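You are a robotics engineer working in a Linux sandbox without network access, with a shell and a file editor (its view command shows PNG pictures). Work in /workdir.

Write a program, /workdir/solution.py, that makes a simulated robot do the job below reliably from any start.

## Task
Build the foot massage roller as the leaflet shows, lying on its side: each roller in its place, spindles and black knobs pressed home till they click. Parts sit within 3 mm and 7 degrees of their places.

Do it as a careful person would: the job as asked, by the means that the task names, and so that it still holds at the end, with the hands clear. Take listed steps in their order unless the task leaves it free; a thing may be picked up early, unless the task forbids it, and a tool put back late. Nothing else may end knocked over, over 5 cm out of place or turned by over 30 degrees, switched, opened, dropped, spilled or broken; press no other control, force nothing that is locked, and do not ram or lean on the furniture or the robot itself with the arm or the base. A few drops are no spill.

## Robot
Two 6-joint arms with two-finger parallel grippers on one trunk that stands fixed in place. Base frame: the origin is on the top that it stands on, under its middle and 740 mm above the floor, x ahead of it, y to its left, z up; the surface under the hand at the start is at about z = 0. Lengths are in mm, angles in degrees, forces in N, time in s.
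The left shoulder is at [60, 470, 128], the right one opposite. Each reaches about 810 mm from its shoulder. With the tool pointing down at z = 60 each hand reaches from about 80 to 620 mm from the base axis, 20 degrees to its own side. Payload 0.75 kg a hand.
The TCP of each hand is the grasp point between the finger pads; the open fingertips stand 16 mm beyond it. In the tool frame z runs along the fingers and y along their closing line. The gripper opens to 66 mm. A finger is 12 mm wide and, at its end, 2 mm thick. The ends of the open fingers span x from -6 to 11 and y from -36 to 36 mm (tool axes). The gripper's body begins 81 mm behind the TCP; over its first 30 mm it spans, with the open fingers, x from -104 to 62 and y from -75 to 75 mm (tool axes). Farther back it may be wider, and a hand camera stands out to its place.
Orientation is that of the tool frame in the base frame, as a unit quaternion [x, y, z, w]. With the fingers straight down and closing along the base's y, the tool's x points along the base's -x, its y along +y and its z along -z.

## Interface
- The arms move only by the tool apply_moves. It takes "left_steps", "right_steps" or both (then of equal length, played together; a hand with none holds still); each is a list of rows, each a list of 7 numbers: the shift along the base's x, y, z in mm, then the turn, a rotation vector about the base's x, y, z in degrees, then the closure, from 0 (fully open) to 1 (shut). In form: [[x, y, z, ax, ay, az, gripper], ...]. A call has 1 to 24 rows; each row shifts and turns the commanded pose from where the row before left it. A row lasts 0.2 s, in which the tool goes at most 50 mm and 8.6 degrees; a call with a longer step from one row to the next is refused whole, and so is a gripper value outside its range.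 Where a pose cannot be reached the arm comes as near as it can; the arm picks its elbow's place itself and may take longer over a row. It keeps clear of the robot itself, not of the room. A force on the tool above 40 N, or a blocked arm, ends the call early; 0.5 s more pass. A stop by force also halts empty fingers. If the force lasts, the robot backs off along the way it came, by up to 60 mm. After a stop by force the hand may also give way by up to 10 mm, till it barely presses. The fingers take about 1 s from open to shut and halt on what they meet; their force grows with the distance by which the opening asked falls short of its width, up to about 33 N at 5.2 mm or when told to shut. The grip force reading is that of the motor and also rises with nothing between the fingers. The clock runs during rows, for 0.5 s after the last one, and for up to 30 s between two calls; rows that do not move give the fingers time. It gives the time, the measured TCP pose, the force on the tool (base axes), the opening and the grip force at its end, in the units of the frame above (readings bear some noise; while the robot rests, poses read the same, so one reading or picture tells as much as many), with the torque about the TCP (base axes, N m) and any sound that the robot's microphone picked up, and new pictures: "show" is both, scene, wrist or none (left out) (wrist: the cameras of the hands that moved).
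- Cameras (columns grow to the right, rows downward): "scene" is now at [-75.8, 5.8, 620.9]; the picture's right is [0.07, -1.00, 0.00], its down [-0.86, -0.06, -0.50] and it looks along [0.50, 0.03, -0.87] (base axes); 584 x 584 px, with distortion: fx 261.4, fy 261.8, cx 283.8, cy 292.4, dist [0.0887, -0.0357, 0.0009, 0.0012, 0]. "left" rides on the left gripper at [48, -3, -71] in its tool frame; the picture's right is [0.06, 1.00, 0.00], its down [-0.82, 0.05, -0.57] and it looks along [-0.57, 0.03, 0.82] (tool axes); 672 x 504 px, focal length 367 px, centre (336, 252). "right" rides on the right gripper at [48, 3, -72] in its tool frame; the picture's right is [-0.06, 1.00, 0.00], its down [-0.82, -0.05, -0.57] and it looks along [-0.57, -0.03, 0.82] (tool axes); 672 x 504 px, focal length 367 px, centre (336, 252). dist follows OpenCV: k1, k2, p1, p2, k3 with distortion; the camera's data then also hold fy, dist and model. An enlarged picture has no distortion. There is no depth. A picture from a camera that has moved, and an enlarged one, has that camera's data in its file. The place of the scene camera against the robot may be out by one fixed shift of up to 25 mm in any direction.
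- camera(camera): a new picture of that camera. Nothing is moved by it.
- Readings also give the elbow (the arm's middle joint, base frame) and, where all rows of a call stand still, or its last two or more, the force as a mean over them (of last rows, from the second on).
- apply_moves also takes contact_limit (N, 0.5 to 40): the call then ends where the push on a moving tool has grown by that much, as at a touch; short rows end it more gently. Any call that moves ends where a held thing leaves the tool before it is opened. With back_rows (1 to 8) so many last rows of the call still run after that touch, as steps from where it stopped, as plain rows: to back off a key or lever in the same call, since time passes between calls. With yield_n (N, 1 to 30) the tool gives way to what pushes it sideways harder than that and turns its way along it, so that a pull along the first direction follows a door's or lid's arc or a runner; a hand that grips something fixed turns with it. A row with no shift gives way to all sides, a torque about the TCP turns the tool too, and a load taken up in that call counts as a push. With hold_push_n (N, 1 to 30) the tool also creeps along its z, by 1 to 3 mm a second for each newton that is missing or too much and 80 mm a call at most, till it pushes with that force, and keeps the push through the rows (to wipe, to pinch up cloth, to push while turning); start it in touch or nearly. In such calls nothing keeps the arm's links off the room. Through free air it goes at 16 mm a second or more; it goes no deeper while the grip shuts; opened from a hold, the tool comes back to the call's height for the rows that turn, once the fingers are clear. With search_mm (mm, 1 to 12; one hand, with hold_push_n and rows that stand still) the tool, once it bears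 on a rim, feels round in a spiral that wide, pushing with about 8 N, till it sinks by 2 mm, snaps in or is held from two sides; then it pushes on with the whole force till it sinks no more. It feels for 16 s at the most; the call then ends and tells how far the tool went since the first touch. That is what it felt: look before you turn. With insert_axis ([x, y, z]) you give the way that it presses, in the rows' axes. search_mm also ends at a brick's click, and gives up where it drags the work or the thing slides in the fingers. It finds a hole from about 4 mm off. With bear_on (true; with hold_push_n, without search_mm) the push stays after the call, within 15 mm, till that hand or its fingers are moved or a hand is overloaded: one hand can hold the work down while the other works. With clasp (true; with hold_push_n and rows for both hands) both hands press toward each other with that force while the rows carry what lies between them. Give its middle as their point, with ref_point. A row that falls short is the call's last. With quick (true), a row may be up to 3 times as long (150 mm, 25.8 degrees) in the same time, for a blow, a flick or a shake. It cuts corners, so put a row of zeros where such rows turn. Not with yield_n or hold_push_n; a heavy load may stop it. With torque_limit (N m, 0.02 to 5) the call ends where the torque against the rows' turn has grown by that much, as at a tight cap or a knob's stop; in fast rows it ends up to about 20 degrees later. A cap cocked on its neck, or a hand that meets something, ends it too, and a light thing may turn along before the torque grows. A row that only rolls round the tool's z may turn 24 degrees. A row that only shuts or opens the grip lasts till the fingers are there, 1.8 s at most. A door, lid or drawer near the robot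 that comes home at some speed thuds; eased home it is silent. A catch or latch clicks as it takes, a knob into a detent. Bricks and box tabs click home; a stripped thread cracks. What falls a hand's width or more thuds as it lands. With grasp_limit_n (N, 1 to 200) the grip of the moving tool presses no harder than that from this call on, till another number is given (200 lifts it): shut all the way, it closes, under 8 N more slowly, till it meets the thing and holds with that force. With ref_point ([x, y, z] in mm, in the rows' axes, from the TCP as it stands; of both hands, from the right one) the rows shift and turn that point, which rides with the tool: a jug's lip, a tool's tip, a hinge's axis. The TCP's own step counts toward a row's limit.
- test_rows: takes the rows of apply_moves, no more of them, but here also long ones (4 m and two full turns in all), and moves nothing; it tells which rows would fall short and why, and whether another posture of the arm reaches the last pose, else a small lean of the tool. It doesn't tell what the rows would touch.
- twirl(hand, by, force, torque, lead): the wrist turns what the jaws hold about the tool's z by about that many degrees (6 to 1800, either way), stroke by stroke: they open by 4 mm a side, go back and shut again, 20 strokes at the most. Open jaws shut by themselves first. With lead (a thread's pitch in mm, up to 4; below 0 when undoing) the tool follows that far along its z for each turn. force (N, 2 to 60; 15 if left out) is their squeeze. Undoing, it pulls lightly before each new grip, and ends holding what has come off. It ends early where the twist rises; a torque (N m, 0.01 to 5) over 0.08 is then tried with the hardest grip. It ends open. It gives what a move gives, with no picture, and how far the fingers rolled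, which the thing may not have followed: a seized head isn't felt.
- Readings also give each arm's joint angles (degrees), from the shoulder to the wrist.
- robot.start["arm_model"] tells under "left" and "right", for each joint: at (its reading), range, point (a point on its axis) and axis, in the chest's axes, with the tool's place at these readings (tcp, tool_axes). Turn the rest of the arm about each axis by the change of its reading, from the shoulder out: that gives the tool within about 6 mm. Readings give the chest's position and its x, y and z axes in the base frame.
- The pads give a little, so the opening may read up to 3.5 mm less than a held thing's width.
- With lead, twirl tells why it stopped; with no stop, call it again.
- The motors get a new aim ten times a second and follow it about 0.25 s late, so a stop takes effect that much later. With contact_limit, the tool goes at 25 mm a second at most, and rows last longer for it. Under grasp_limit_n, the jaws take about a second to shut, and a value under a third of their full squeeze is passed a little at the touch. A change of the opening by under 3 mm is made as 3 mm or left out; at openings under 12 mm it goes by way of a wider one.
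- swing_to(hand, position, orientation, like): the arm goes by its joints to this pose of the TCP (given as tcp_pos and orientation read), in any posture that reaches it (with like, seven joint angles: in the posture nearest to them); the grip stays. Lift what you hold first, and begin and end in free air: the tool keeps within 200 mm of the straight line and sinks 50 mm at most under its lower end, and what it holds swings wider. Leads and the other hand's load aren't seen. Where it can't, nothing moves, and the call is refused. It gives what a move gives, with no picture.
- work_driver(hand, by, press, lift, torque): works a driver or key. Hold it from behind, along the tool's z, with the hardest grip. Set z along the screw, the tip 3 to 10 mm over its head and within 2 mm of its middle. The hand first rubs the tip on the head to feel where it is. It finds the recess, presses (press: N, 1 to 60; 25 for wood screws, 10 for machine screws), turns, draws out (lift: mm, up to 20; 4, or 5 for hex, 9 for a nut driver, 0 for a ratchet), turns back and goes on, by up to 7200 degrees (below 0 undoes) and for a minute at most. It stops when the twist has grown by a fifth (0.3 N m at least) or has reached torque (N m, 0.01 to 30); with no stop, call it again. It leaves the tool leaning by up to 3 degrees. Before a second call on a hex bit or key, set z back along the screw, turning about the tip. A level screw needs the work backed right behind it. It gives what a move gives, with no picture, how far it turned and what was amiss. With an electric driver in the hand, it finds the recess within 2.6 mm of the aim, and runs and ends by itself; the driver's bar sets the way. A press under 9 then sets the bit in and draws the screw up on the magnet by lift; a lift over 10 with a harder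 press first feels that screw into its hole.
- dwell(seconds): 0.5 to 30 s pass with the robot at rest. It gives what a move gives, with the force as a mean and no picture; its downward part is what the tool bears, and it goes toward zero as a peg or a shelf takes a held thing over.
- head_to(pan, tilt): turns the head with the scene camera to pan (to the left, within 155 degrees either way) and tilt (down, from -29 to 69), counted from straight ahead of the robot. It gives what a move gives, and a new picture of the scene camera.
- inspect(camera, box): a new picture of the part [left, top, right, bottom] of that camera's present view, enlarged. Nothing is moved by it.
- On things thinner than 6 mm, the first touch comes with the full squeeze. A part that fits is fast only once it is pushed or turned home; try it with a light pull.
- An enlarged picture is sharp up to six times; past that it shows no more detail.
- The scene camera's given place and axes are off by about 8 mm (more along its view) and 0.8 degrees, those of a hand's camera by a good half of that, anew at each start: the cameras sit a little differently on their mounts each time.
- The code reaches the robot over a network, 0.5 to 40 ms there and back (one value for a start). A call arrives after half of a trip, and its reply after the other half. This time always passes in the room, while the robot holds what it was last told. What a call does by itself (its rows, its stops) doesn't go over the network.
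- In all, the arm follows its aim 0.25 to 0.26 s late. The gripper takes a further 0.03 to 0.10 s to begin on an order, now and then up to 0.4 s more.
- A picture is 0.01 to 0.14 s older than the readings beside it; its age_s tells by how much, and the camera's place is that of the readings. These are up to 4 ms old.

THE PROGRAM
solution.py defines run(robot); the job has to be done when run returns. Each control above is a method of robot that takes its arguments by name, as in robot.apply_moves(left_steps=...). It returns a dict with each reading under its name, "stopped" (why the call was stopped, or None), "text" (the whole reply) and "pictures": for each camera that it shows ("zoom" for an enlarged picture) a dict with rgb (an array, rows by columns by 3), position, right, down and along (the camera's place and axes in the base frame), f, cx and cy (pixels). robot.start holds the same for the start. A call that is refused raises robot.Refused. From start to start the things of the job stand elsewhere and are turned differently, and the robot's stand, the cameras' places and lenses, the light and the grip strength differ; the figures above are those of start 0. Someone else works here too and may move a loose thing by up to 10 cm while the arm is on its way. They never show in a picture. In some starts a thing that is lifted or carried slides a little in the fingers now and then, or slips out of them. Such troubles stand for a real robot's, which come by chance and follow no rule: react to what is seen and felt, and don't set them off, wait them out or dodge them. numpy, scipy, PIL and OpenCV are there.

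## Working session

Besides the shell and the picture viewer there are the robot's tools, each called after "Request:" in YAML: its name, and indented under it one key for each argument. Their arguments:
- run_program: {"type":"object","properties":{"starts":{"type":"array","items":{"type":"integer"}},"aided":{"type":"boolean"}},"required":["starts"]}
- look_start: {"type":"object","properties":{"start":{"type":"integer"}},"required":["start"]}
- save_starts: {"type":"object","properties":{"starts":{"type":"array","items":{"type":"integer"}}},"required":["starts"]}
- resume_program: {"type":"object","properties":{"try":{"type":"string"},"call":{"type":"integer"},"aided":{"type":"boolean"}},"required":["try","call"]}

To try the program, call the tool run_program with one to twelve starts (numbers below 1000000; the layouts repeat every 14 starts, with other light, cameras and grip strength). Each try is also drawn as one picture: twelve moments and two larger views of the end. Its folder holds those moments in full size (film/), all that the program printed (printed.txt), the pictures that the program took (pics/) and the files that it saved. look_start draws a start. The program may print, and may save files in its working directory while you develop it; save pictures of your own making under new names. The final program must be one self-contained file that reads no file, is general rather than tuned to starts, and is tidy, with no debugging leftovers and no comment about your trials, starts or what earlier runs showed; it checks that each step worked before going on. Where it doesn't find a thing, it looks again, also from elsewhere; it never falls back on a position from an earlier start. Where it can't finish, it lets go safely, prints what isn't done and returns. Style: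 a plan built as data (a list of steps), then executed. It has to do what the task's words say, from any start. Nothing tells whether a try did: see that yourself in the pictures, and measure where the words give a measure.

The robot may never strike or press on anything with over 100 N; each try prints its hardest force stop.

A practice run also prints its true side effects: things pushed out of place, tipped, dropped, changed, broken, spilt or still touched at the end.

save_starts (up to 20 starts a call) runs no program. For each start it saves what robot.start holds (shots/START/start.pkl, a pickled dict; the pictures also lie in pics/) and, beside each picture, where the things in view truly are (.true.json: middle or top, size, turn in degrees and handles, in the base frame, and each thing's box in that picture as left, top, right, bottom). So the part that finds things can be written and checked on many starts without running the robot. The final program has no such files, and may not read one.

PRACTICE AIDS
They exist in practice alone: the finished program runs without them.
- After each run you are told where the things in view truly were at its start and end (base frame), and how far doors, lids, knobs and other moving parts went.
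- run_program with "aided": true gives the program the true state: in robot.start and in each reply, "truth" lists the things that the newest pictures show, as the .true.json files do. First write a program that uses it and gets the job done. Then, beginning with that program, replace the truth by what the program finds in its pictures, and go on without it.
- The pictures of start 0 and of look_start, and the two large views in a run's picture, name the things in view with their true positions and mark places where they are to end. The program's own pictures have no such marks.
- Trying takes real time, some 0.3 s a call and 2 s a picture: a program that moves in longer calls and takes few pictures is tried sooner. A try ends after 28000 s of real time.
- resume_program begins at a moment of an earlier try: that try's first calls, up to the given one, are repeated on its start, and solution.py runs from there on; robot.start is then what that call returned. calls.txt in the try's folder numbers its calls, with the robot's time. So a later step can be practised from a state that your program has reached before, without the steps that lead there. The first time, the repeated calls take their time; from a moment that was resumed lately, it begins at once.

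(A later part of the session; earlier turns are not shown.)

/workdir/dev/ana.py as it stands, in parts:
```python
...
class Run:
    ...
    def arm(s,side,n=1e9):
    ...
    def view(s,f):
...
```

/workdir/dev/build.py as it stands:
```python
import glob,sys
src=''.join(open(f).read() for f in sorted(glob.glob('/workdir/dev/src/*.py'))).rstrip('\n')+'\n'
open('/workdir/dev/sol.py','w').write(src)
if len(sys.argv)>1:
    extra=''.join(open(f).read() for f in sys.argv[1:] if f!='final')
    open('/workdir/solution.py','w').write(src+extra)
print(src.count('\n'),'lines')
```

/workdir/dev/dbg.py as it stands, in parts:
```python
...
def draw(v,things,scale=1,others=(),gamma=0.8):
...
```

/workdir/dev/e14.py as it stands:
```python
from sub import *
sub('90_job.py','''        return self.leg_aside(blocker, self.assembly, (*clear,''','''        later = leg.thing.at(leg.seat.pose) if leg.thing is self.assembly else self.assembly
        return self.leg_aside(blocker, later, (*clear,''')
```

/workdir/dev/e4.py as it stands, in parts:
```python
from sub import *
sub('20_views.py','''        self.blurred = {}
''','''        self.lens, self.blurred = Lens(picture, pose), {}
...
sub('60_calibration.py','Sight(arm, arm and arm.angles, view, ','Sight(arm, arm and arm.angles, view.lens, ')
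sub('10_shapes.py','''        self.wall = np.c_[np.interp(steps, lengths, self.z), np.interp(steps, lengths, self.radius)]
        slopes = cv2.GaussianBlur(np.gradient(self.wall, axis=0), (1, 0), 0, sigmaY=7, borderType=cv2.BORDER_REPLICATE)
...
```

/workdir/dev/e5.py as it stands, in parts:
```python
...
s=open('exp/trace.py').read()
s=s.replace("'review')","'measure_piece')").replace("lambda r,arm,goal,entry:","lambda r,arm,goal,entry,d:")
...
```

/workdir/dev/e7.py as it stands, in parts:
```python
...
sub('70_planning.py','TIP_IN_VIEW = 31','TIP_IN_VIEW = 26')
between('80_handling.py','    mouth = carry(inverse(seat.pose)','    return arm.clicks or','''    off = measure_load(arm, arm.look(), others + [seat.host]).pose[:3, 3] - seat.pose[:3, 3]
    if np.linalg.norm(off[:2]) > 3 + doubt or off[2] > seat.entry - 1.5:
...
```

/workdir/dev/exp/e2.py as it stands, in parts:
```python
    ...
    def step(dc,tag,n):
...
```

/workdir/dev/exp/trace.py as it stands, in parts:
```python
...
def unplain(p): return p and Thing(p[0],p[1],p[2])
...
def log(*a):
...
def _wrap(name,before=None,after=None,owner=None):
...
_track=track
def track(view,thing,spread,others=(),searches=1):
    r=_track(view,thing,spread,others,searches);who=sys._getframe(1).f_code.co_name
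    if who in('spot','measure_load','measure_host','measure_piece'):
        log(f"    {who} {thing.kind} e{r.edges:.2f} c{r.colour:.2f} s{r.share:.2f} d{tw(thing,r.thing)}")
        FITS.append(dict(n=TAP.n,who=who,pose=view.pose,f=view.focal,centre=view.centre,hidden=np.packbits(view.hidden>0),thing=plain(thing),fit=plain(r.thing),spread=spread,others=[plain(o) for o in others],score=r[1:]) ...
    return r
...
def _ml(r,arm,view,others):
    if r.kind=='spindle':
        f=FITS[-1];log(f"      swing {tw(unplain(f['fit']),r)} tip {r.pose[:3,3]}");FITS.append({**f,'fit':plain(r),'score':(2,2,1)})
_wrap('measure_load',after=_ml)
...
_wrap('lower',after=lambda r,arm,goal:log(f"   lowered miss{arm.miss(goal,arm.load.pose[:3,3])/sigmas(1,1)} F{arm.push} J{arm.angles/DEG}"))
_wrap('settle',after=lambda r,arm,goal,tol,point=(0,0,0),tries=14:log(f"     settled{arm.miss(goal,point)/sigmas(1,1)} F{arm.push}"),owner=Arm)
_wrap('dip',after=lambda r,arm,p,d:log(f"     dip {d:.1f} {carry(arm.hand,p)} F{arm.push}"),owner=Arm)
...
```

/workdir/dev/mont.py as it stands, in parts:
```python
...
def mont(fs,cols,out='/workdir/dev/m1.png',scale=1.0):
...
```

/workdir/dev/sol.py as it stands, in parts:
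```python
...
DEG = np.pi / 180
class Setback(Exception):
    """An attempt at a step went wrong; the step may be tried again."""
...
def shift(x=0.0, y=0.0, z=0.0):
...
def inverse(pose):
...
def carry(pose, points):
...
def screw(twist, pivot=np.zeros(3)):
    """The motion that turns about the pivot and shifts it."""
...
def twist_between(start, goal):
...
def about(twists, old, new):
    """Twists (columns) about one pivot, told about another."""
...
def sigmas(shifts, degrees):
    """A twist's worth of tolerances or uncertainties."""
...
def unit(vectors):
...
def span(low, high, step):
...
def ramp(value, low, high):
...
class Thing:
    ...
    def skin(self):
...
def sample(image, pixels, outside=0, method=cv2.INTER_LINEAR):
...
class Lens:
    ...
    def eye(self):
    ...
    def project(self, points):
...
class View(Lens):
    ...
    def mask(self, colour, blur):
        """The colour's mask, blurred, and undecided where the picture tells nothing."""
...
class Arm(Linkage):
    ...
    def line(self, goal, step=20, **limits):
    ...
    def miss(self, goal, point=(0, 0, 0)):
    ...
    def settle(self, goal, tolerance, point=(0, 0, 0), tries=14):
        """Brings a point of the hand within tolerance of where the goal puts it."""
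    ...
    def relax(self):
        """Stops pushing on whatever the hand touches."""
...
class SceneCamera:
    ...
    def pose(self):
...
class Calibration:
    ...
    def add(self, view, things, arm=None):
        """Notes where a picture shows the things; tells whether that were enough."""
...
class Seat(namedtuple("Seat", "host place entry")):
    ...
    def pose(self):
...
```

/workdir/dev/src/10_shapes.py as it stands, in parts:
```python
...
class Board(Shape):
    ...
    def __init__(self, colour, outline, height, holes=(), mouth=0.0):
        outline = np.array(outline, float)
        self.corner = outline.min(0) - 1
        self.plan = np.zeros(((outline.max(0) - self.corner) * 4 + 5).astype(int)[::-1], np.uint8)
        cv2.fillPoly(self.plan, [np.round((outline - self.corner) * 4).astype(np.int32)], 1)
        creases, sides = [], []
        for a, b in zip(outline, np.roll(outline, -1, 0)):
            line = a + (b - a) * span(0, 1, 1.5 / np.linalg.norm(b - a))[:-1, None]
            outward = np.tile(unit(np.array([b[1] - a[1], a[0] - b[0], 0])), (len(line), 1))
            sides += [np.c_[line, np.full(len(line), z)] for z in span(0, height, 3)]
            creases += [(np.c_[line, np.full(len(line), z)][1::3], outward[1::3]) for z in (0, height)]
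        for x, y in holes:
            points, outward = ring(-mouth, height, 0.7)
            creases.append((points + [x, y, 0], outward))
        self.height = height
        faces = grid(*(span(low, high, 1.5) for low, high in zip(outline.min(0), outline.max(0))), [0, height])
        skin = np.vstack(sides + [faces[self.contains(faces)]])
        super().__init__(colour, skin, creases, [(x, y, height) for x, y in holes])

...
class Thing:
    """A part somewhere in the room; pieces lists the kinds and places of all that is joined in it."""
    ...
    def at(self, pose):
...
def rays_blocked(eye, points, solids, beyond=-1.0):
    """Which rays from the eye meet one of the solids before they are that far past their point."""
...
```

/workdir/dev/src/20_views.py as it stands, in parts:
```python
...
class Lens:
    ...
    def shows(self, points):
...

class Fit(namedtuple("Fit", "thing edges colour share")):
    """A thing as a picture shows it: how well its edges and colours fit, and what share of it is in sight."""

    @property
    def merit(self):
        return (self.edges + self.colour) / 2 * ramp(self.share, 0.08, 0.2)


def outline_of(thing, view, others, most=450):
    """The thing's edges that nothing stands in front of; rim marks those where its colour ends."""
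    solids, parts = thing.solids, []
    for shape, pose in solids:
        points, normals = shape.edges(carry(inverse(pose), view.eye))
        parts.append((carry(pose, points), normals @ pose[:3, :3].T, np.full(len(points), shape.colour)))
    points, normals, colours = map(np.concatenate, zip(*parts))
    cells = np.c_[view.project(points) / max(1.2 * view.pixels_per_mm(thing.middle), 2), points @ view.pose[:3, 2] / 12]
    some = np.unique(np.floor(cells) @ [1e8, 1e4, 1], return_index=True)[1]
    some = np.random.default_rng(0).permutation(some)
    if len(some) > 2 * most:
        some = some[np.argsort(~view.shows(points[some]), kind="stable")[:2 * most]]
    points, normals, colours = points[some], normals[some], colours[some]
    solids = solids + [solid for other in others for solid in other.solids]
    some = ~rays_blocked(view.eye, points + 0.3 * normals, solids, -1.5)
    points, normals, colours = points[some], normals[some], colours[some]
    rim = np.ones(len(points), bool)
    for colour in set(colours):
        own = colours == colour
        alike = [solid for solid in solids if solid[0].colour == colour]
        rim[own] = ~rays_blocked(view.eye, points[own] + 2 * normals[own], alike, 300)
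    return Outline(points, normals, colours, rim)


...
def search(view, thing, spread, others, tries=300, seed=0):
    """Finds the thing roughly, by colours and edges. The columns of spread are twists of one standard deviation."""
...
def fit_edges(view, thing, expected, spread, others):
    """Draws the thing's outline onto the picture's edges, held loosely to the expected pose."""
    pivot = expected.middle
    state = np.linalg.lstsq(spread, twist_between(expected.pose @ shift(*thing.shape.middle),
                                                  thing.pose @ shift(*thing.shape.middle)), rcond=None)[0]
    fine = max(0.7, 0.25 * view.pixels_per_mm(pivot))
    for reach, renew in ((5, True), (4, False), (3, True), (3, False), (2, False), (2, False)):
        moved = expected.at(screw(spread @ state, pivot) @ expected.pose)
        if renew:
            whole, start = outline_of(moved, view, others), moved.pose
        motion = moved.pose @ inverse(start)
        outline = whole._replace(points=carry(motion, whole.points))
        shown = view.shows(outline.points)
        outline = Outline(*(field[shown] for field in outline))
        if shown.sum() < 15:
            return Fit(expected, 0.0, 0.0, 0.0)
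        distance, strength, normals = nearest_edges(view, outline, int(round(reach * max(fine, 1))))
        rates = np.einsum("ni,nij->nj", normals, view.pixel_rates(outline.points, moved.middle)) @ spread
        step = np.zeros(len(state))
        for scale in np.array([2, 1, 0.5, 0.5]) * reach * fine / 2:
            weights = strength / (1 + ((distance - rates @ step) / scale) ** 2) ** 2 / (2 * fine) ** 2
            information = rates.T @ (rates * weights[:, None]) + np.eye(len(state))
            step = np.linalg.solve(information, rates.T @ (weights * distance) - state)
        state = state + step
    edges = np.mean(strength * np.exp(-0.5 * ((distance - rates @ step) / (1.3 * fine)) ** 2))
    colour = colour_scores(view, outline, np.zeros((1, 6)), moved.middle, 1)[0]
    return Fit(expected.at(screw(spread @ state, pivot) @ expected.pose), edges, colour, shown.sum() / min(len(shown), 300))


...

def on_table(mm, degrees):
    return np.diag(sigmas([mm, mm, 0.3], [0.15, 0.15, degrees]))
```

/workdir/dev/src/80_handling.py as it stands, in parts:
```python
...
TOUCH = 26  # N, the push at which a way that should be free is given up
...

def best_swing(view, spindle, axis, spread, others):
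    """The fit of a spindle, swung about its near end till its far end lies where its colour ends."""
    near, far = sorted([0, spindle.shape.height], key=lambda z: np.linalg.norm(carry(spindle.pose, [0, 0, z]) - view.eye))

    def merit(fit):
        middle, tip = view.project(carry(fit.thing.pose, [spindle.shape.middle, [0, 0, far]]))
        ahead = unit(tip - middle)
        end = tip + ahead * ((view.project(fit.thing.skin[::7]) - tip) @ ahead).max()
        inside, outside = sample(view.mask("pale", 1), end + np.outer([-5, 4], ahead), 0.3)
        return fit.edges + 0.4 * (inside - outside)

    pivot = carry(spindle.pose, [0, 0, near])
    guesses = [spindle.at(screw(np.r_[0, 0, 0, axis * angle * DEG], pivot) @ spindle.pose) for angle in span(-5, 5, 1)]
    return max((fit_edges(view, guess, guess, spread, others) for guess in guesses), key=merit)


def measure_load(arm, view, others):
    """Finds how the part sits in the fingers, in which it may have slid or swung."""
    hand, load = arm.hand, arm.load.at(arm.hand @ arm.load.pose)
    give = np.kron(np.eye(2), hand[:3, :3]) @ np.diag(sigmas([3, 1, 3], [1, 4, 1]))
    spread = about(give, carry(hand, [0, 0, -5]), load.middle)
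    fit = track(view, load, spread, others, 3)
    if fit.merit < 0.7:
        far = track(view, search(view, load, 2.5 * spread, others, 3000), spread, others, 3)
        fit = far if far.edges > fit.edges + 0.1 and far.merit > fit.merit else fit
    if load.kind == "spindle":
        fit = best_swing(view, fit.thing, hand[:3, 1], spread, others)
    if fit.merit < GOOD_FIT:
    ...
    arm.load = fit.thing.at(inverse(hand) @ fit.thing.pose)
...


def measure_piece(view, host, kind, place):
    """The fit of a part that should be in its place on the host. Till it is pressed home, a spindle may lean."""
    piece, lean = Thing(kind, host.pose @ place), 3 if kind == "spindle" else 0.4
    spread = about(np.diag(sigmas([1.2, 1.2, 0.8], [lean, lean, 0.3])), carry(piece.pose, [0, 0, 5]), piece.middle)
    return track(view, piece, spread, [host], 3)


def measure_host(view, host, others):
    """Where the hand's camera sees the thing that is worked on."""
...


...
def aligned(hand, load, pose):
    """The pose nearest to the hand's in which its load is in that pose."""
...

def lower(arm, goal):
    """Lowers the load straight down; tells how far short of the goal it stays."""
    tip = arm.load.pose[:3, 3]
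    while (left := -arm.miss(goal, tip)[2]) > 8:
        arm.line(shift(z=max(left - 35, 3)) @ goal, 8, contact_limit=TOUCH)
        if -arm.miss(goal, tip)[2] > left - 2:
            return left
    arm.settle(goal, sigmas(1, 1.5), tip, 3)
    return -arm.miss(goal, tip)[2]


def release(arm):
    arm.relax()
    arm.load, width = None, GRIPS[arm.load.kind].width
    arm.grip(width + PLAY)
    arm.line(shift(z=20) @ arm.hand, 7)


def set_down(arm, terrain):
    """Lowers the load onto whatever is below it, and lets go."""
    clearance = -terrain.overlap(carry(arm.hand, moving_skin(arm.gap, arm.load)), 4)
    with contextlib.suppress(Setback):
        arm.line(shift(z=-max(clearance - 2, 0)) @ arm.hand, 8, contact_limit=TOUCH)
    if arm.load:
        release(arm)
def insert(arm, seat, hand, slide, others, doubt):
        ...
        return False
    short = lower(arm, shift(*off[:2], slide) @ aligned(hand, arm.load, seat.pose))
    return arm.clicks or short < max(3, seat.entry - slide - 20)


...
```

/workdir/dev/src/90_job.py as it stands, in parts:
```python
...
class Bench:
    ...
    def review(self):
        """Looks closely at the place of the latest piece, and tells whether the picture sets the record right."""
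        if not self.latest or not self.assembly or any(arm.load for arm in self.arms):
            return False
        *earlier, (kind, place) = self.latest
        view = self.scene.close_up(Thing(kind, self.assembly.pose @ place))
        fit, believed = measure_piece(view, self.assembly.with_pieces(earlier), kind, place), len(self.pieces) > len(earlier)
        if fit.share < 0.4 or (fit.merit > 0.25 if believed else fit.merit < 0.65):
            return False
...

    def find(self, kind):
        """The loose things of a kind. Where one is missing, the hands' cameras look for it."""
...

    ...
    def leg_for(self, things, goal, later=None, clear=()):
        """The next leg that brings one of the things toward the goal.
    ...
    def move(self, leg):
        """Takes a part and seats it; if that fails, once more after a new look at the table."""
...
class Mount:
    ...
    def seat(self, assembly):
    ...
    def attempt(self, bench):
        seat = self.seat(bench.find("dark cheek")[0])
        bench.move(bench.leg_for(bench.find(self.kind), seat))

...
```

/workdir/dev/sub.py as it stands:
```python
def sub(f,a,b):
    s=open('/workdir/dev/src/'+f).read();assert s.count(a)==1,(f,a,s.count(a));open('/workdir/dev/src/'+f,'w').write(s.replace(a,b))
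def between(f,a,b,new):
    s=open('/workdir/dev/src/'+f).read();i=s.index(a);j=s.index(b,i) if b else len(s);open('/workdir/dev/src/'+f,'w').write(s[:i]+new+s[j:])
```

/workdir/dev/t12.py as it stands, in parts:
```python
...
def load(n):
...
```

View /workdir/dev/m1.png

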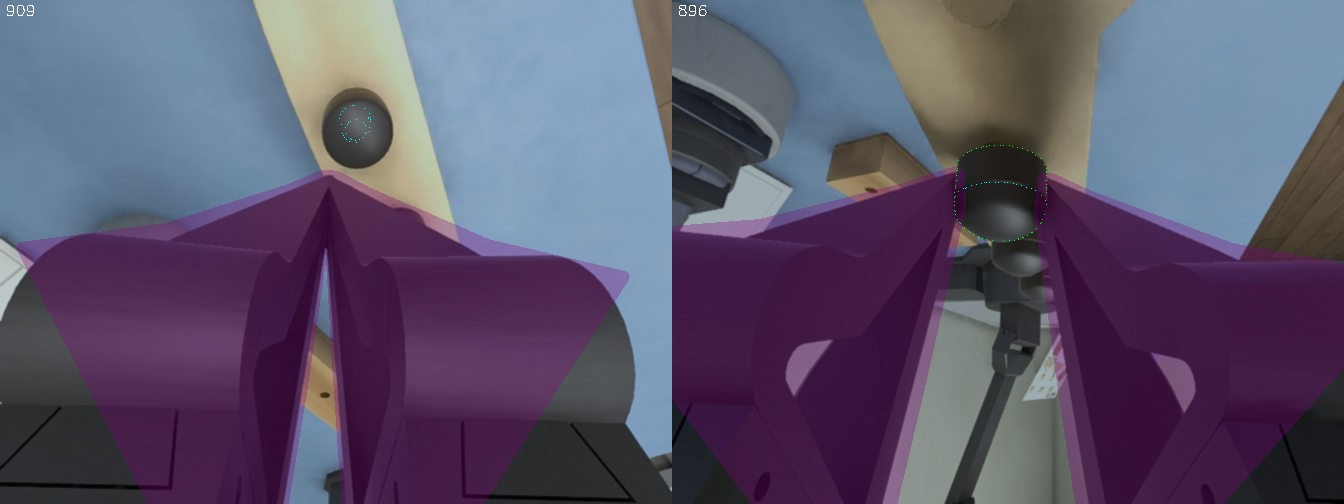

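```bash
cd /workdir/dev; cat > e16.py <<'E'
from sub import *
# outline: cull in batches
between('20_views.py','    some = np.random.default_rng(0).permutation(some)','    rim = np.ones','''    some = np.random.default_rng(0).permutation(some)
    if len(some) > 2 * most:
        some = some[np.argsort(~view.shows(points[some]), kind="stable")]
    solids, clear = solids + [solid for other in others for solid in other.solids], []
    for batch in np.split(some, range(2 * most, len(some), 2 * most)):
        if not clear or (len(clear) < most / 2 and view.shows(points[batch[:1]])[0]):
            clear += list(batch[~rays_blocked(view.eye, points[batch] + 0.3 * normals[batch], solids, -1.5)])
    points, normals, colours = points[clear], normals[clear], colours[clear]
''')
sub('10_shapes.py','''[1::3], outward[1::3])''','''[1::2], outward[1::2])''')
between('20_views.py','class Fit(','def outline_of','''class Fit(namedtuple("Fit", "thing edges colour share surprise")):
    """A thing as a picture shows it: how well its edges and colours fit, what share of it is in sight,
    and how far it is from where it was expected, in standard deviations."""

    @property
    def merit(self):
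        return (self.edges + self.colour) / 2 * ramp(self.share, 0.08, 0.2)

    @property
    def credit(self):
        return self.merit - min(0.008 * self.surprise ** 2, 0.1)


''')
sub('20_views.py','return Fit(expected, 0.0, 0.0, 0.0)','return Fit(expected, 0.0, 0.0, 0.0, 0.0)')
sub('20_views.py','''    return Fit(expected.at(screw(spread @ state, pivot) @ expected.pose), edges, colour, shown.sum() / min(len(shown), 300))''',
'''    share = shown.sum() / min(len(shown), 300)
    return Fit(expected.at(screw(spread @ state, pivot) @ expected.pose), edges, colour, share, np.linalg.norm(state))''')
between('20_views.py','def track(','def on_table','''def track(view, thing, spread, others=(), searches=1, widening=1):
    """The best fit of a thing that is about where it is expected; if that is poor, the search is widened."""
    guesses = [search(view, thing, spread, others, 300 * searches, seed) for seed in range(searches)]
    fits = [fit_edges(view, guess, thing, spread, others) for guess in guesses + [thing] * (searches > 1)]
    for seed in range(2 * (widening > 1 and max(fit.merit for fit in fits) < 0.75)):
        guess = search(view, thing, widening * spread, others, 2000, seed)
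        fits.append(fit_edges(view, guess, thing, widening * spread, others))
        fits[-1] = fits[-1]._replace(surprise=1 + widening * fits[-1].surprise)
    return max(fits, key=lambda fit: fit.credit)


''')
between('80_handling.py','    fit = track(view, load, spread, others, 3)','    if load.kind == "spindle":','''    fit = track(view, load, spread, others, 3, 2.5)
''')
between('80_handling.py','def measure_piece','def measure_host','''def measure_piece(view, host, kind, place):
    """The fit of a part that should be in its place on the host. Till it is pressed home, a spindle may lean."""
    piece, lean, widening = Thing(kind, host.pose @ place), *((3, 3) if kind == "spindle" else (0.4, 1))
    spread = about(np.diag(sigmas([1.2, 1.2, 0.8], [lean, lean, 0.3])), carry(piece.pose, [0, 0, 7]), piece.middle)
    return track(view, piece, spread, [host], 3, widening)


''')
between('80_handling.py','def lower(arm, goal):','def release','''def lower(arm, goal):
    """Lowers the load straight down; tells how far short of the goal it stays."""
    tip = arm.load.pose[:3, 3]
    while (left := -arm.miss(goal, tip)[2]) > 8:
        arm.line(shift(z=max(left - 35, 3)) @ goal, 8, contact_limit=TOUCH)
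        if -arm.miss(goal, tip)[2] > left - 2:
            return left
    arm.settle(goal, sigmas(1, 1.5), tip, 3)
    return -arm.miss(goal, tip)[2]


def bottom_out(arm, goal):
    """Feels for the floor of a spindle's hole, which may lie past the goal, and leaves the spindle upright on it."""
    tip = arm.load.pose[:3, 3]
    for _ in range(4):
        past = arm.miss(goal, tip)[2]
        arm.line(shift(z=-past - 4) @ goal)
        if arm.miss(goal, tip)[2] < past + 2.5:
            break
    arm.relax()
    arm.settle(shift(z=-arm.miss(goal, tip)[2]) @ goal, sigmas(1.5, [0.7, 0.7, 4]), tip, 4)


''')
sub('80_handling.py','''    short = lower(arm, shift(*off[:2], slide) @ aligned(hand, arm.load, seat.pose))
''','''    goal = shift(*off[:2], slide) @ aligned(hand, arm.load, seat.pose)
    short = lower(arm, goal)
    if arm.load.kind == "spindle":
        bottom_out(arm, goal)
''')
between('90_job.py','        if fit.share < 0.4 or','    def find(self, kind)','''        leaning = kind == "spindle" and fit.merit > 0.6 and fit.thing.pose[2, 2] < np.cos(2.5 * DEG)
        if fit.share < 0.4 or believed == (not leaning and fit.merit > (0.25 if believed else 0.65)):
            return False
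        self.pieces = earlier if believed else self.latest
        self.things += [fit.thing] * bool(leaning)
        return True

''')
sub('90_job.py','''        """Looks closely at the place of the latest piece, and tells whether the picture sets the record right."""''',
'''        """Looks closely at the place of the latest piece, and tells whether the picture sets the record right.

        A spindle that leans in its hole cannot be pressed home, and counts as loose.
        """''')
sub('90_job.py','''        seat = self.seat(bench.find("dark cheek")[0])
        bench.move(bench.leg_for(bench.find(self.kind), seat))''','''        seat, parts = self.seat(bench.find("dark cheek")[0]), bench.find(self.kind)
        astray = [part for part in parts if np.linalg.norm(part.pose[:3, 3] - seat.pose[:3, 3]) < 15]
        bench.move(bench.leg_for(astray or parts, seat))''')
sub('../exp/trace.py','''def track(view,thing,spread,others=(),searches=1):
    r=_track(view,thing,spread,others,searches)''','''def track(view,thing,spread,others=(),searches=1,widening=1):
    r=_track(view,thing,spread,others,searches,widening)''')
sub('../exp/trace.py','''_wrap('settle',''','''_wrap('bottom_out',after=lambda r,arm,goal:log(f"   bottomed miss{arm.miss(goal,arm.load.pose[:3,3])/sigmas(1,1)} F{arm.push}"))
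_wrap('settle',''')
sub('../exp/trace.py',"'score':(2,2,1)","'score':(2,2,1,0)")
E
python3 e16.py; python3 build.py; cat > t32.py <<'E'
"""refit logged fits: t32.py run n [n...]"""
from ana import *
R=Run(sys.argv[1])
def tw(a,b):
    d=twist_between(a.pose@shift(*a.shape.middle),b.pose@shift(*b.shape.middle));return f"{d[:3].round(1)}{(d[3:]/DEG).round(1)}"
for n in map(int,sys.argv[2:]):
    seen=set()
    for f in R.fits:
        if f['n']!=n or f['who'] in seen: continue
        seen.add(f['who']);v=R.view(f);th=unplain(f['thing']);O=[unplain(o) for o in f['others']];t0=time.time()
        w={'measure_load':2.5,'measure_piece':3 if th.kind=='spindle' else 1}.get(f['who'],1)
        r=track(v,th,f['spread'],O,3 if w>1 else 2,w);print(n,f['who'],th.kind,np.round(f['score'][:3],2),'->',np.round(r[1:],2),tw(th,r.thing),f"{time.time()-t0:.1f}s")
E
python3 t32.py 037_start39 216 232 244 261 278 248; python3 t32.py 037_start41 909 800 847 863; python3 t32.py 037_start38 182 199;  python3 t32.py 037_start36 815 874
```

```text
2070 lines
216 measure_load spindle [0.66 0.7  0.8 ] -> [0.69 0.82 0.81 6.92] [ -1.3  -2.6 -17.3][-3.1  1.7 -0. ] 0.7s
216 measure_host dark cheek [0.82 0.81 0.34] -> [0.83 0.84 0.39 0.91] [-0.4  0.2 -0.9][ 0.1 -0.1 -0.2] 0.1s
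232 measure_load spindle [0.69 0.71 0.79] -> [0.69 0.71 0.79 1.2 ] [-0.2 -0.7 -3.2][-0.7  0.   0. ] 0.5s
244 measure_piece spindle [0.57 0.81 1.  ] -> [0.92 0.95 1.   7.43] [  1.  -22.1   0.3][19.  -0.3 -0. ] 0.6s
261 measure_piece spindle [0.82 0.88 1.  ] -> [0.82 0.88 1.   5.7 ] [ -2.1 -19.    0.3][16.5 -2.9 -0. ] 0.2s
278 measure_piece spindle [0.62 0.85 1.  ] -> [0.92 0.96 1.   7.45] [  1.  -22.1   0.3][19.  -0.4 -0. ] 0.5s
248 measure_host dark cheek [0.85 0.84 0.84] -> [0.83 0.84 1.02 1.52] [-0.3 -0.6  0.1][-0.   0.5  0. ] 0.1s
248 measure_piece spindle [0.49 0.63 1.  ] -> [0.49 0.63 1.   1.94] [-6.8 -1.3  0.1][ 1.3 -5.7  0. ] 0.5s
909 measure_host dark cheek [0. 0. 0.] -> [0.99 0.91 0.39 0.9 ] [-0.5 -1.8 -0.6][ 0.  -0.   0.1] 0.3s
800 measure_load knob [0.88 0.34 0.66] -> [0.88 0.34 0.66 0.16] [-0.  -0.   0.1][-0.6  0.3  0. ] 0.4s
847 measure_load knob [0.89 0.49 0.67] -> [0.89 0.49 0.67 0.15] [0.  0.2 0.2][-0.3  0.2  0. ] 0.4s
863 measure_host dark cheek [0.62 0.61 1.  ] -> [0.63 0.71 1.19 0.25] [ 0.4 -0.   0. ][ 0.  -0.   0.1] 0.2s
863 measure_piece knob [0.86 0.65 0.98] -> [0.86 0.65 0.98 0.5 ] [ 0.5 -0.2  0.1][-0.  -0.1  0. ] 0.1s
182 measure_load spindle [0.6  0.58 0.62] -> [0.6  0.58 0.62 1.15] [ 0.2  0.9 -1.5][-1.8  0.1  0. ] 0.6s
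182 measure_host dark cheek [0.77 0.78 0.56] -> [0.79 0.81 0.62 1.  ] [0.2 0.5 0. ][-0.  -0.3 -0.1] 0.1s
199 measure_piece spindle [0.92 0.92 1.  ] -> [0.92 0.92 1.   1.72] [ 1.1 -5.9 -0. ][5. 1. 0.] 0.1s
815 measure_load knob [0.89 0.39 0.64] -> [0.89 0.39 0.64 0.13] [ 0.  -0.2  0.1][-0.1 -0.   0. ] 0.4s
874 measure_load knob [0.91 0.36 0.66] -> [0.91 0.36 0.66 0.11] [-0.1 -0.2  0.2][-0.   0.1  0. ] 0.4s
```

```bash
cd /workdir/dev; cat > t33.py <<'E'
from ana import *
ims=[]
for a in sys.argv[1:]:
    r,n=a.split(':');R=Run(r);f=[f for f in R.fits if f['n']==int(n) and f['who']=='measure_load'][0];v=R.view(f);th=unplain(f['thing'])
    im=draw(v,[th],1)[:,270:410];raw=np.uint8((v.image[:,270:410,::-1]/255).clip(0,1)**0.6*255);m=np.uint8(v.masks['pale'][:,270:410,None].repeat(3,2)*255)
    ims.append(np.hstack([im,raw,m]))
mont(ims,3,'m1.png')
E
python3 t33.py 037_start39:216 037_start38:182 037_start38:90 037_start41:169 037_start41:265 037_start36:241
```

```text
(no output)
```

View /workdir/dev/m1.png

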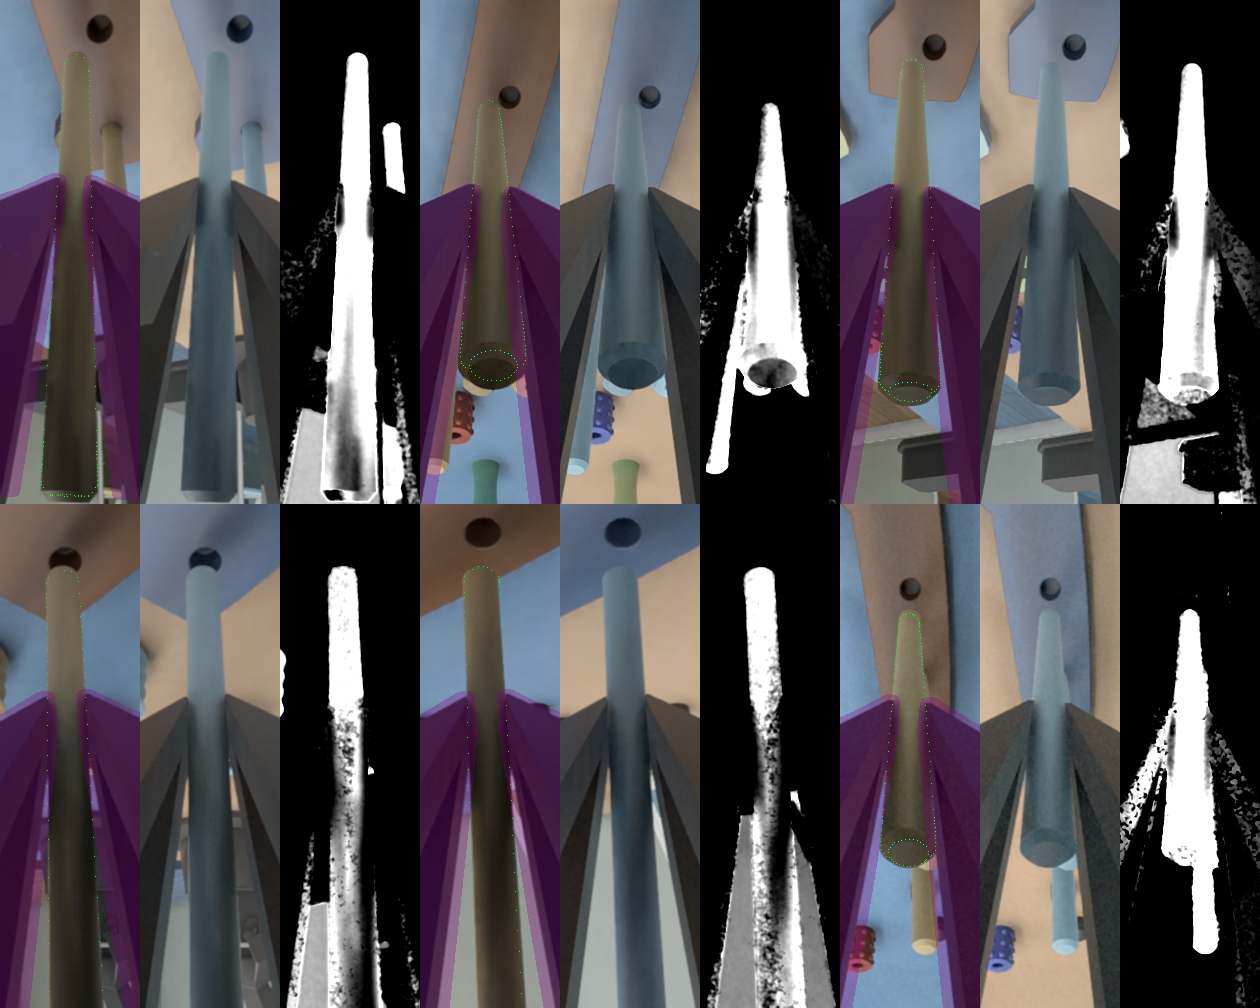

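```bash
cd /workdir/dev; cat > e17.py <<'E'
from sub import *
between('80_handling.py','def best_swing','def measure_piece','''def fit_held_spindle(view, expected, axis, spread, others):
    """The fit of a spindle in the fingers, which may swing about that axis.

    Little but its ends tells how far it has swung and slid, so both are tried step by step.
    """
    lengthwise = np.r_[expected.pose[:3, 2], 0, 0, 0]
    spread = spread - 0.7 * np.outer(lengthwise, lengthwise @ spread)
    rough = track(view, expected, spread, others, 3, 2.5).thing
    near, far = sorted([0, rough.shape.height], key=lambda z: np.linalg.norm(carry(rough.pose, [0, 0, z]) - view.eye))

    def rated(slide, swing):
        pose = rough.pose @ shift(z=slide)
        guess = rough.at(screw(np.r_[0, 0, 0, axis * swing * DEG], carry(pose, [0, 0, near])) @ pose)
        fit = fit_edges(view, guess, guess, spread, others)
        middle, tip = view.project(carry(fit.thing.pose, [rough.shape.middle, [0, 0, far]]))
        ahead = unit(tip - middle)
        end = tip + ahead * ((view.project(fit.thing.skin[::7]) - tip) @ ahead).max()
        inside, outside = sample(view.mask("pale", 1), end + np.outer([-5, 4], ahead), 0.3)
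        return fit.edges + 0.4 * (inside - outside) - 0.012 * abs((fit.thing.middle - expected.middle) @ lengthwise[:3]), fit

    ratings = itertools.starmap(rated, itertools.product(span(-7, 7, 3.5), span(-5, 5, 1)))
    return max(ratings, key=lambda rating: rating[0])[1]


def measure_load(arm, view, others):
    """Finds how the part sits in the fingers, in which it may have slid or swung."""
    hand, load = arm.hand, arm.load.at(arm.hand @ arm.load.pose)
    give = np.kron(np.eye(2), hand[:3, :3]) @ np.diag(sigmas([3, 1, 3], [1, 4, 1]))
    spread = about(give, carry(hand, [0, 0, -5]), load.middle)
    if load.kind == "spindle":
        fit = fit_held_spindle(view, load, hand[:3, 1], spread, others)
    else:
        fit = track(view, load, spread, others, 3, 2.5)
    if fit.merit < 0.5:
        raise Setback(f"the {load.kind} is not to be made out in the fingers")
    arm.load = fit.thing.at(inverse(hand) @ fit.thing.pose)
    return fit.thing


''')
sub('../exp/trace.py',"if who in('spot',","who=who.replace('fit_held_spindle','measure_load')\n    if who in('spot',")
E
python3 e17.py; python3 build.py; cat > t34.py <<'E'
from ana import *
for d in sys.argv[1:]:
    R=Run(d);seen={}
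    for f in R.fits:
        if f['who']=='measure_load' and f['fit'][0]=='spindle': seen.setdefault(f['n'],[]).append(f)
    for n,F in seen.items():
        a,b=unplain(F[0]['thing']),unplain(F[-1]['fit']);v=R.view(F[0]);O=[unplain(o) for o in F[0]['others']]
        if not any(f['n']==n and f['who']=='measure_host' for f in R.fits): continue
        S=F[0]['spread'];axis=unit(S[3:,4]);tilt=abs(np.arccos(-(inverse(v.pose)@a.pose)[2,2])/DEG-35);o=[];t0=time.time()
        grip=v.eye+v.pose[:3,2]*92;grip=a.pose[:3,3]+a.pose[:3,2]*((grip-a.pose[:3,3])@a.pose[:3,2])
        for sl,sw in((0,0),(5,0),(-5,0),(0,8),(0,-8),(4,-5)):
            e=a.at(screw(np.r_[0,0,0,axis*sw*DEG],grip)@a.pose@shift(z=sl));r=fit_held_spindle(v,e,axis,S,O)
            if sl==sw==0: ref=r.thing;dd=r.thing.pose[:3,3]-b.pose[:3,3];o.append(f"m{r.merit:.2f}")
            else: dd=r.thing.pose[:3,3]-ref.pose[:3,3]
            o.append(f"{np.hypot(*dd[:2]):.1f}/{dd[2]:.0f}")
        print(d[-2:],n,f"t{tilt:.0f}",*o,f"{(time.time()-t0)/6:.1f}s",flush=True)
E
(python3 t34.py 037_start36 037_start38 037_start39 > o1.txt 2>&1 &); python3 t34.py 037_start40 037_start41 037_start46; cat o1.txt
```

```text
2079 lines
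40 114 t31 m0.80 2.4/-3 4.2/5 0.9/-1 3.6/4 2.4/3 6.0/8 0.8s
40 169 t21 m0.92 0.0/-0 2.4/5 2.4/-5 0.2/0 0.1/-0 1.8/4 0.7s
40 248 t11 m0.92 0.0/-0 0.9/3 0.1/0 0.1/0 0.0/-0 0.6/2 0.7s
40 302 t1 m0.73 0.3/-0 0.4/1 1.1/-2 0.5/-1 1.2/-4 0.4/3 1.0s
41 169 t30 m0.81 1.5/2 1.1/1 3.9/-5 0.3/0 0.8/-1 0.3/1 0.8s
41 218 t30 m0.75 0.1/-0 1.1/1 3.9/-5 0.0/0 0.6/-1 0.1/0 1.1s
41 265 t40 m0.84 1.1/1 1.3/1 1.8/-2 0.2/0 0.4/-0 0.0/-0 0.7s
41 316 t40 m0.82 0.6/-0 1.7/1 1.2/-1 0.6/0 0.6/-1 3.9/3 0.8s
41 335 t39 m0.85 0.0/0 1.3/1 1.5/-1 0.5/0 0.4/-0 0.0/0 0.7s
46 167 t20 m0.92 0.1/-0 2.0/5 2.0/-5 0.0/0 0.2/-1 1.5/4 0.7s
46 219 t20 m0.92 0.3/-1 2.0/5 2.1/-5 0.0/-0 0.0/-0 1.7/4 0.7s
46 269 t30 m0.78 0.2/0 1.0/2 0.9/-1 2.7/4 0.0/0 0.1/0 1.1s
46 323 t40 m0.89 0.2/-0 1.0/1 1.6/-2 0.1/0 0.5/-0 3.1/3 0.7s
46 341 t38 m0.88 0.6/1 4.2/5 1.3/-1 0.5/1 0.5/-1 3.3/4 0.7s
36 117 t20 m0.91 0.2/-0 2.5/5 2.7/-5 0.0/-0 0.0/-0 1.9/4 0.7s
36 193 t10 m0.91 0.3/0 1.1/4 1.1/-4 0.0/-0 0.1/-0 0.8/3 0.7s
36 241 t0 m0.86 0.1/-0 0.5/4 0.2/1 0.1/-0 0.2/-0 0.2/2 0.7s
36 301 t0 m0.86 0.2/-0 0.6/4 0.9/-5 0.1/0 0.1/-0 0.4/2 0.7s
38 90 t10 m0.87 0.1/-0 0.1/0 0.0/0 0.0/-0 0.0/0 0.6/2 0.8s
38 132 t0 m0.82 0.2/-0 0.5/4 0.4/-2 0.0/-0 0.3/0 0.3/2 0.9s
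38 182 t0 m0.59 1.4/-2 2.2/8 0.9/-2 2.2/6 2.0/6 2.2/6 1.0s
39 161 t30 m0.78 0.3/0 1.2/2 3.7/-5 0.4/0 0.1/0 0.5/1 0.9s
39 216 t20 m0.70 4.1/9 0.3/0 0.6/0 0.1/-0 0.1/0 1.2/2 1.1s
```

```bash
cd /workdir/dev; cat > t35.py <<'E'
"""disturbances: in-hand deviations and moved things"""
from ana import *
for d in sorted(sum([glob.glob(f'/workdir/runs/{p}*/log.pkl') for p in sys.argv[1:]],[])):
    R=Run(d[:-8]);o=[];seen={}
    for f in R.fits:
        if f['who']=='measure_load' and f['fit'][0]!='spindle': seen.setdefault(f['n'],[]).append(f)
    for n,F in seen.items():
        f=max(F,key=lambda f:sum(f['score'][:2]));a,b=unplain(F[0]['thing']),unplain(f['fit']);t=np.linalg.norm(a.middle-b.middle);ang=np.arccos(min(1,a.pose[:3,2]@b.pose[:3,2]))/DEG
        if t>2.2 or ang>3.5: o.append(f"{n}:{a.kind[:4]} {t:.1f}mm {ang:.0f}deg")
    for s0,s1 in zip(R.states[1:],R.states[2:]):
        try: A,B=[[unplain(p[:2]+(None,)) for p in s['things']] for s in(s0,s1)]
        except Exception: continue
        for b in B:
            dist=min([np.linalg.norm(a.middle-b.middle) for a in A if a.kind==b.kind]+[999])
            if dist>6: o.append(f"{s1['n']}:new {b.kind[:4]}{b.middle[:2].round()}{dist:.0f}")
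    print(d.split('/')[-2],' | '.join(o))
E
python3 t35.py 035 036 037 | cut -c1-700
```

```text
035_start5 
036_start28 93:pale 3.7mm 0deg | 103:new pale[ 316. -373.]416 | 337:new spin[405. 241.]999
036_start29 91:pale 5.4mm 0deg | 100:new pale[243. 380.]392
036_start30 107:new pale[ 350. -327.]443 | 428:new spin[329. -70.]341
036_start34 182:new spin[322.  81.]259 | 540:new dark[269.  82.]37 | 540:new spin[293. 244.]88 | 540:new spin[332. 125.]46 | 772:new dark[261.  61.]22 | 772:new spin[318.  92.]36 | 772:new spin[302. 288.]46 | 910:new dark[236.  33.]37 | 910:new spin[403. 309.]126 | 910:new spin[283.  60.]47 | 1017:new dark[225.  27.]13 | 1017:new pale[158.  42.]6 | 1017:new spin[290. 246.]43 | 1017:new spin[282.  49.]11 | 1277:new dark[206.  -2.]35
036_start37 1019:ball 0.2mm 5deg | 1273:knob 0.5mm 6deg | 114:new pale[225. 371.]409 | 528:new spin[319. 167.]43
037_start36 465:stud 2.3mm 0deg | 609:ball 3.4mm 1deg | 640:ball 2.0mm 4deg | 874:knob 20.7mm 2deg | 924:knob 16.7mm 2deg | 100:new knob[ 334. -206.]63
037_start38 
037_start39 132:pale 7.1mm 0deg | 102:new spoo[274.  24.]278 | 144:new pale[367. 376.]484
037_start40 89:pale 5.2mm 0deg | 532:ribb 0.3mm 4deg | 560:stud 2.5mm 1deg | 836:knob 22.3mm 15deg | 890:knob 18.1mm 4deg | 939:knob 20.0mm 8deg | 99:new pale[ 245. -356.]365
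037_start41 93:ribb 1.4mm 4deg | 141:dark 2.4mm 1deg | 452:spoo 2.2mm 0deg | 766:pale 6.4mm 1deg | 771:pale 2.9mm 1deg | 105:new ribb[273. 147.]88 | 128:new pale[ 260. -364.]357 | 151:new dark[234.   1.]94
037_start46 437:ribb 0.7mm 7deg | 632:ball 2.4mm 0deg | 839:knob 27.1mm 6deg | 100:new pale[ 285. -179.]134 | 125:new dark[266.  -0.]145 | 149:new ribb[ 281. -306.]223
```

```bash
cd /workdir/dev; wc -l src/*.py; ls /workdir/runs | tail -20; pgrep -af memlog
```

```text
   102 src/00_head.py
   202 src/10_shapes.py
   267 src/20_views.py
   262 src/30_arm.py
   199 src/40_survey.py
   132 src/50_routes.py
   112 src/60_calibration.py
   206 src/70_planning.py
   257 src/80_handling.py
   340 src/90_job.py
  2079 total
028_start5
029_start5
030_start5
031_start5
032_start5
033_start5
034_start5
035_start5
036_start28
036_start29
036_start30
036_start32
036_start34
036_start37
037_start36
037_start38
037_start39
037_start40
037_start41
037_start46
29549 bash memlog.sh
```

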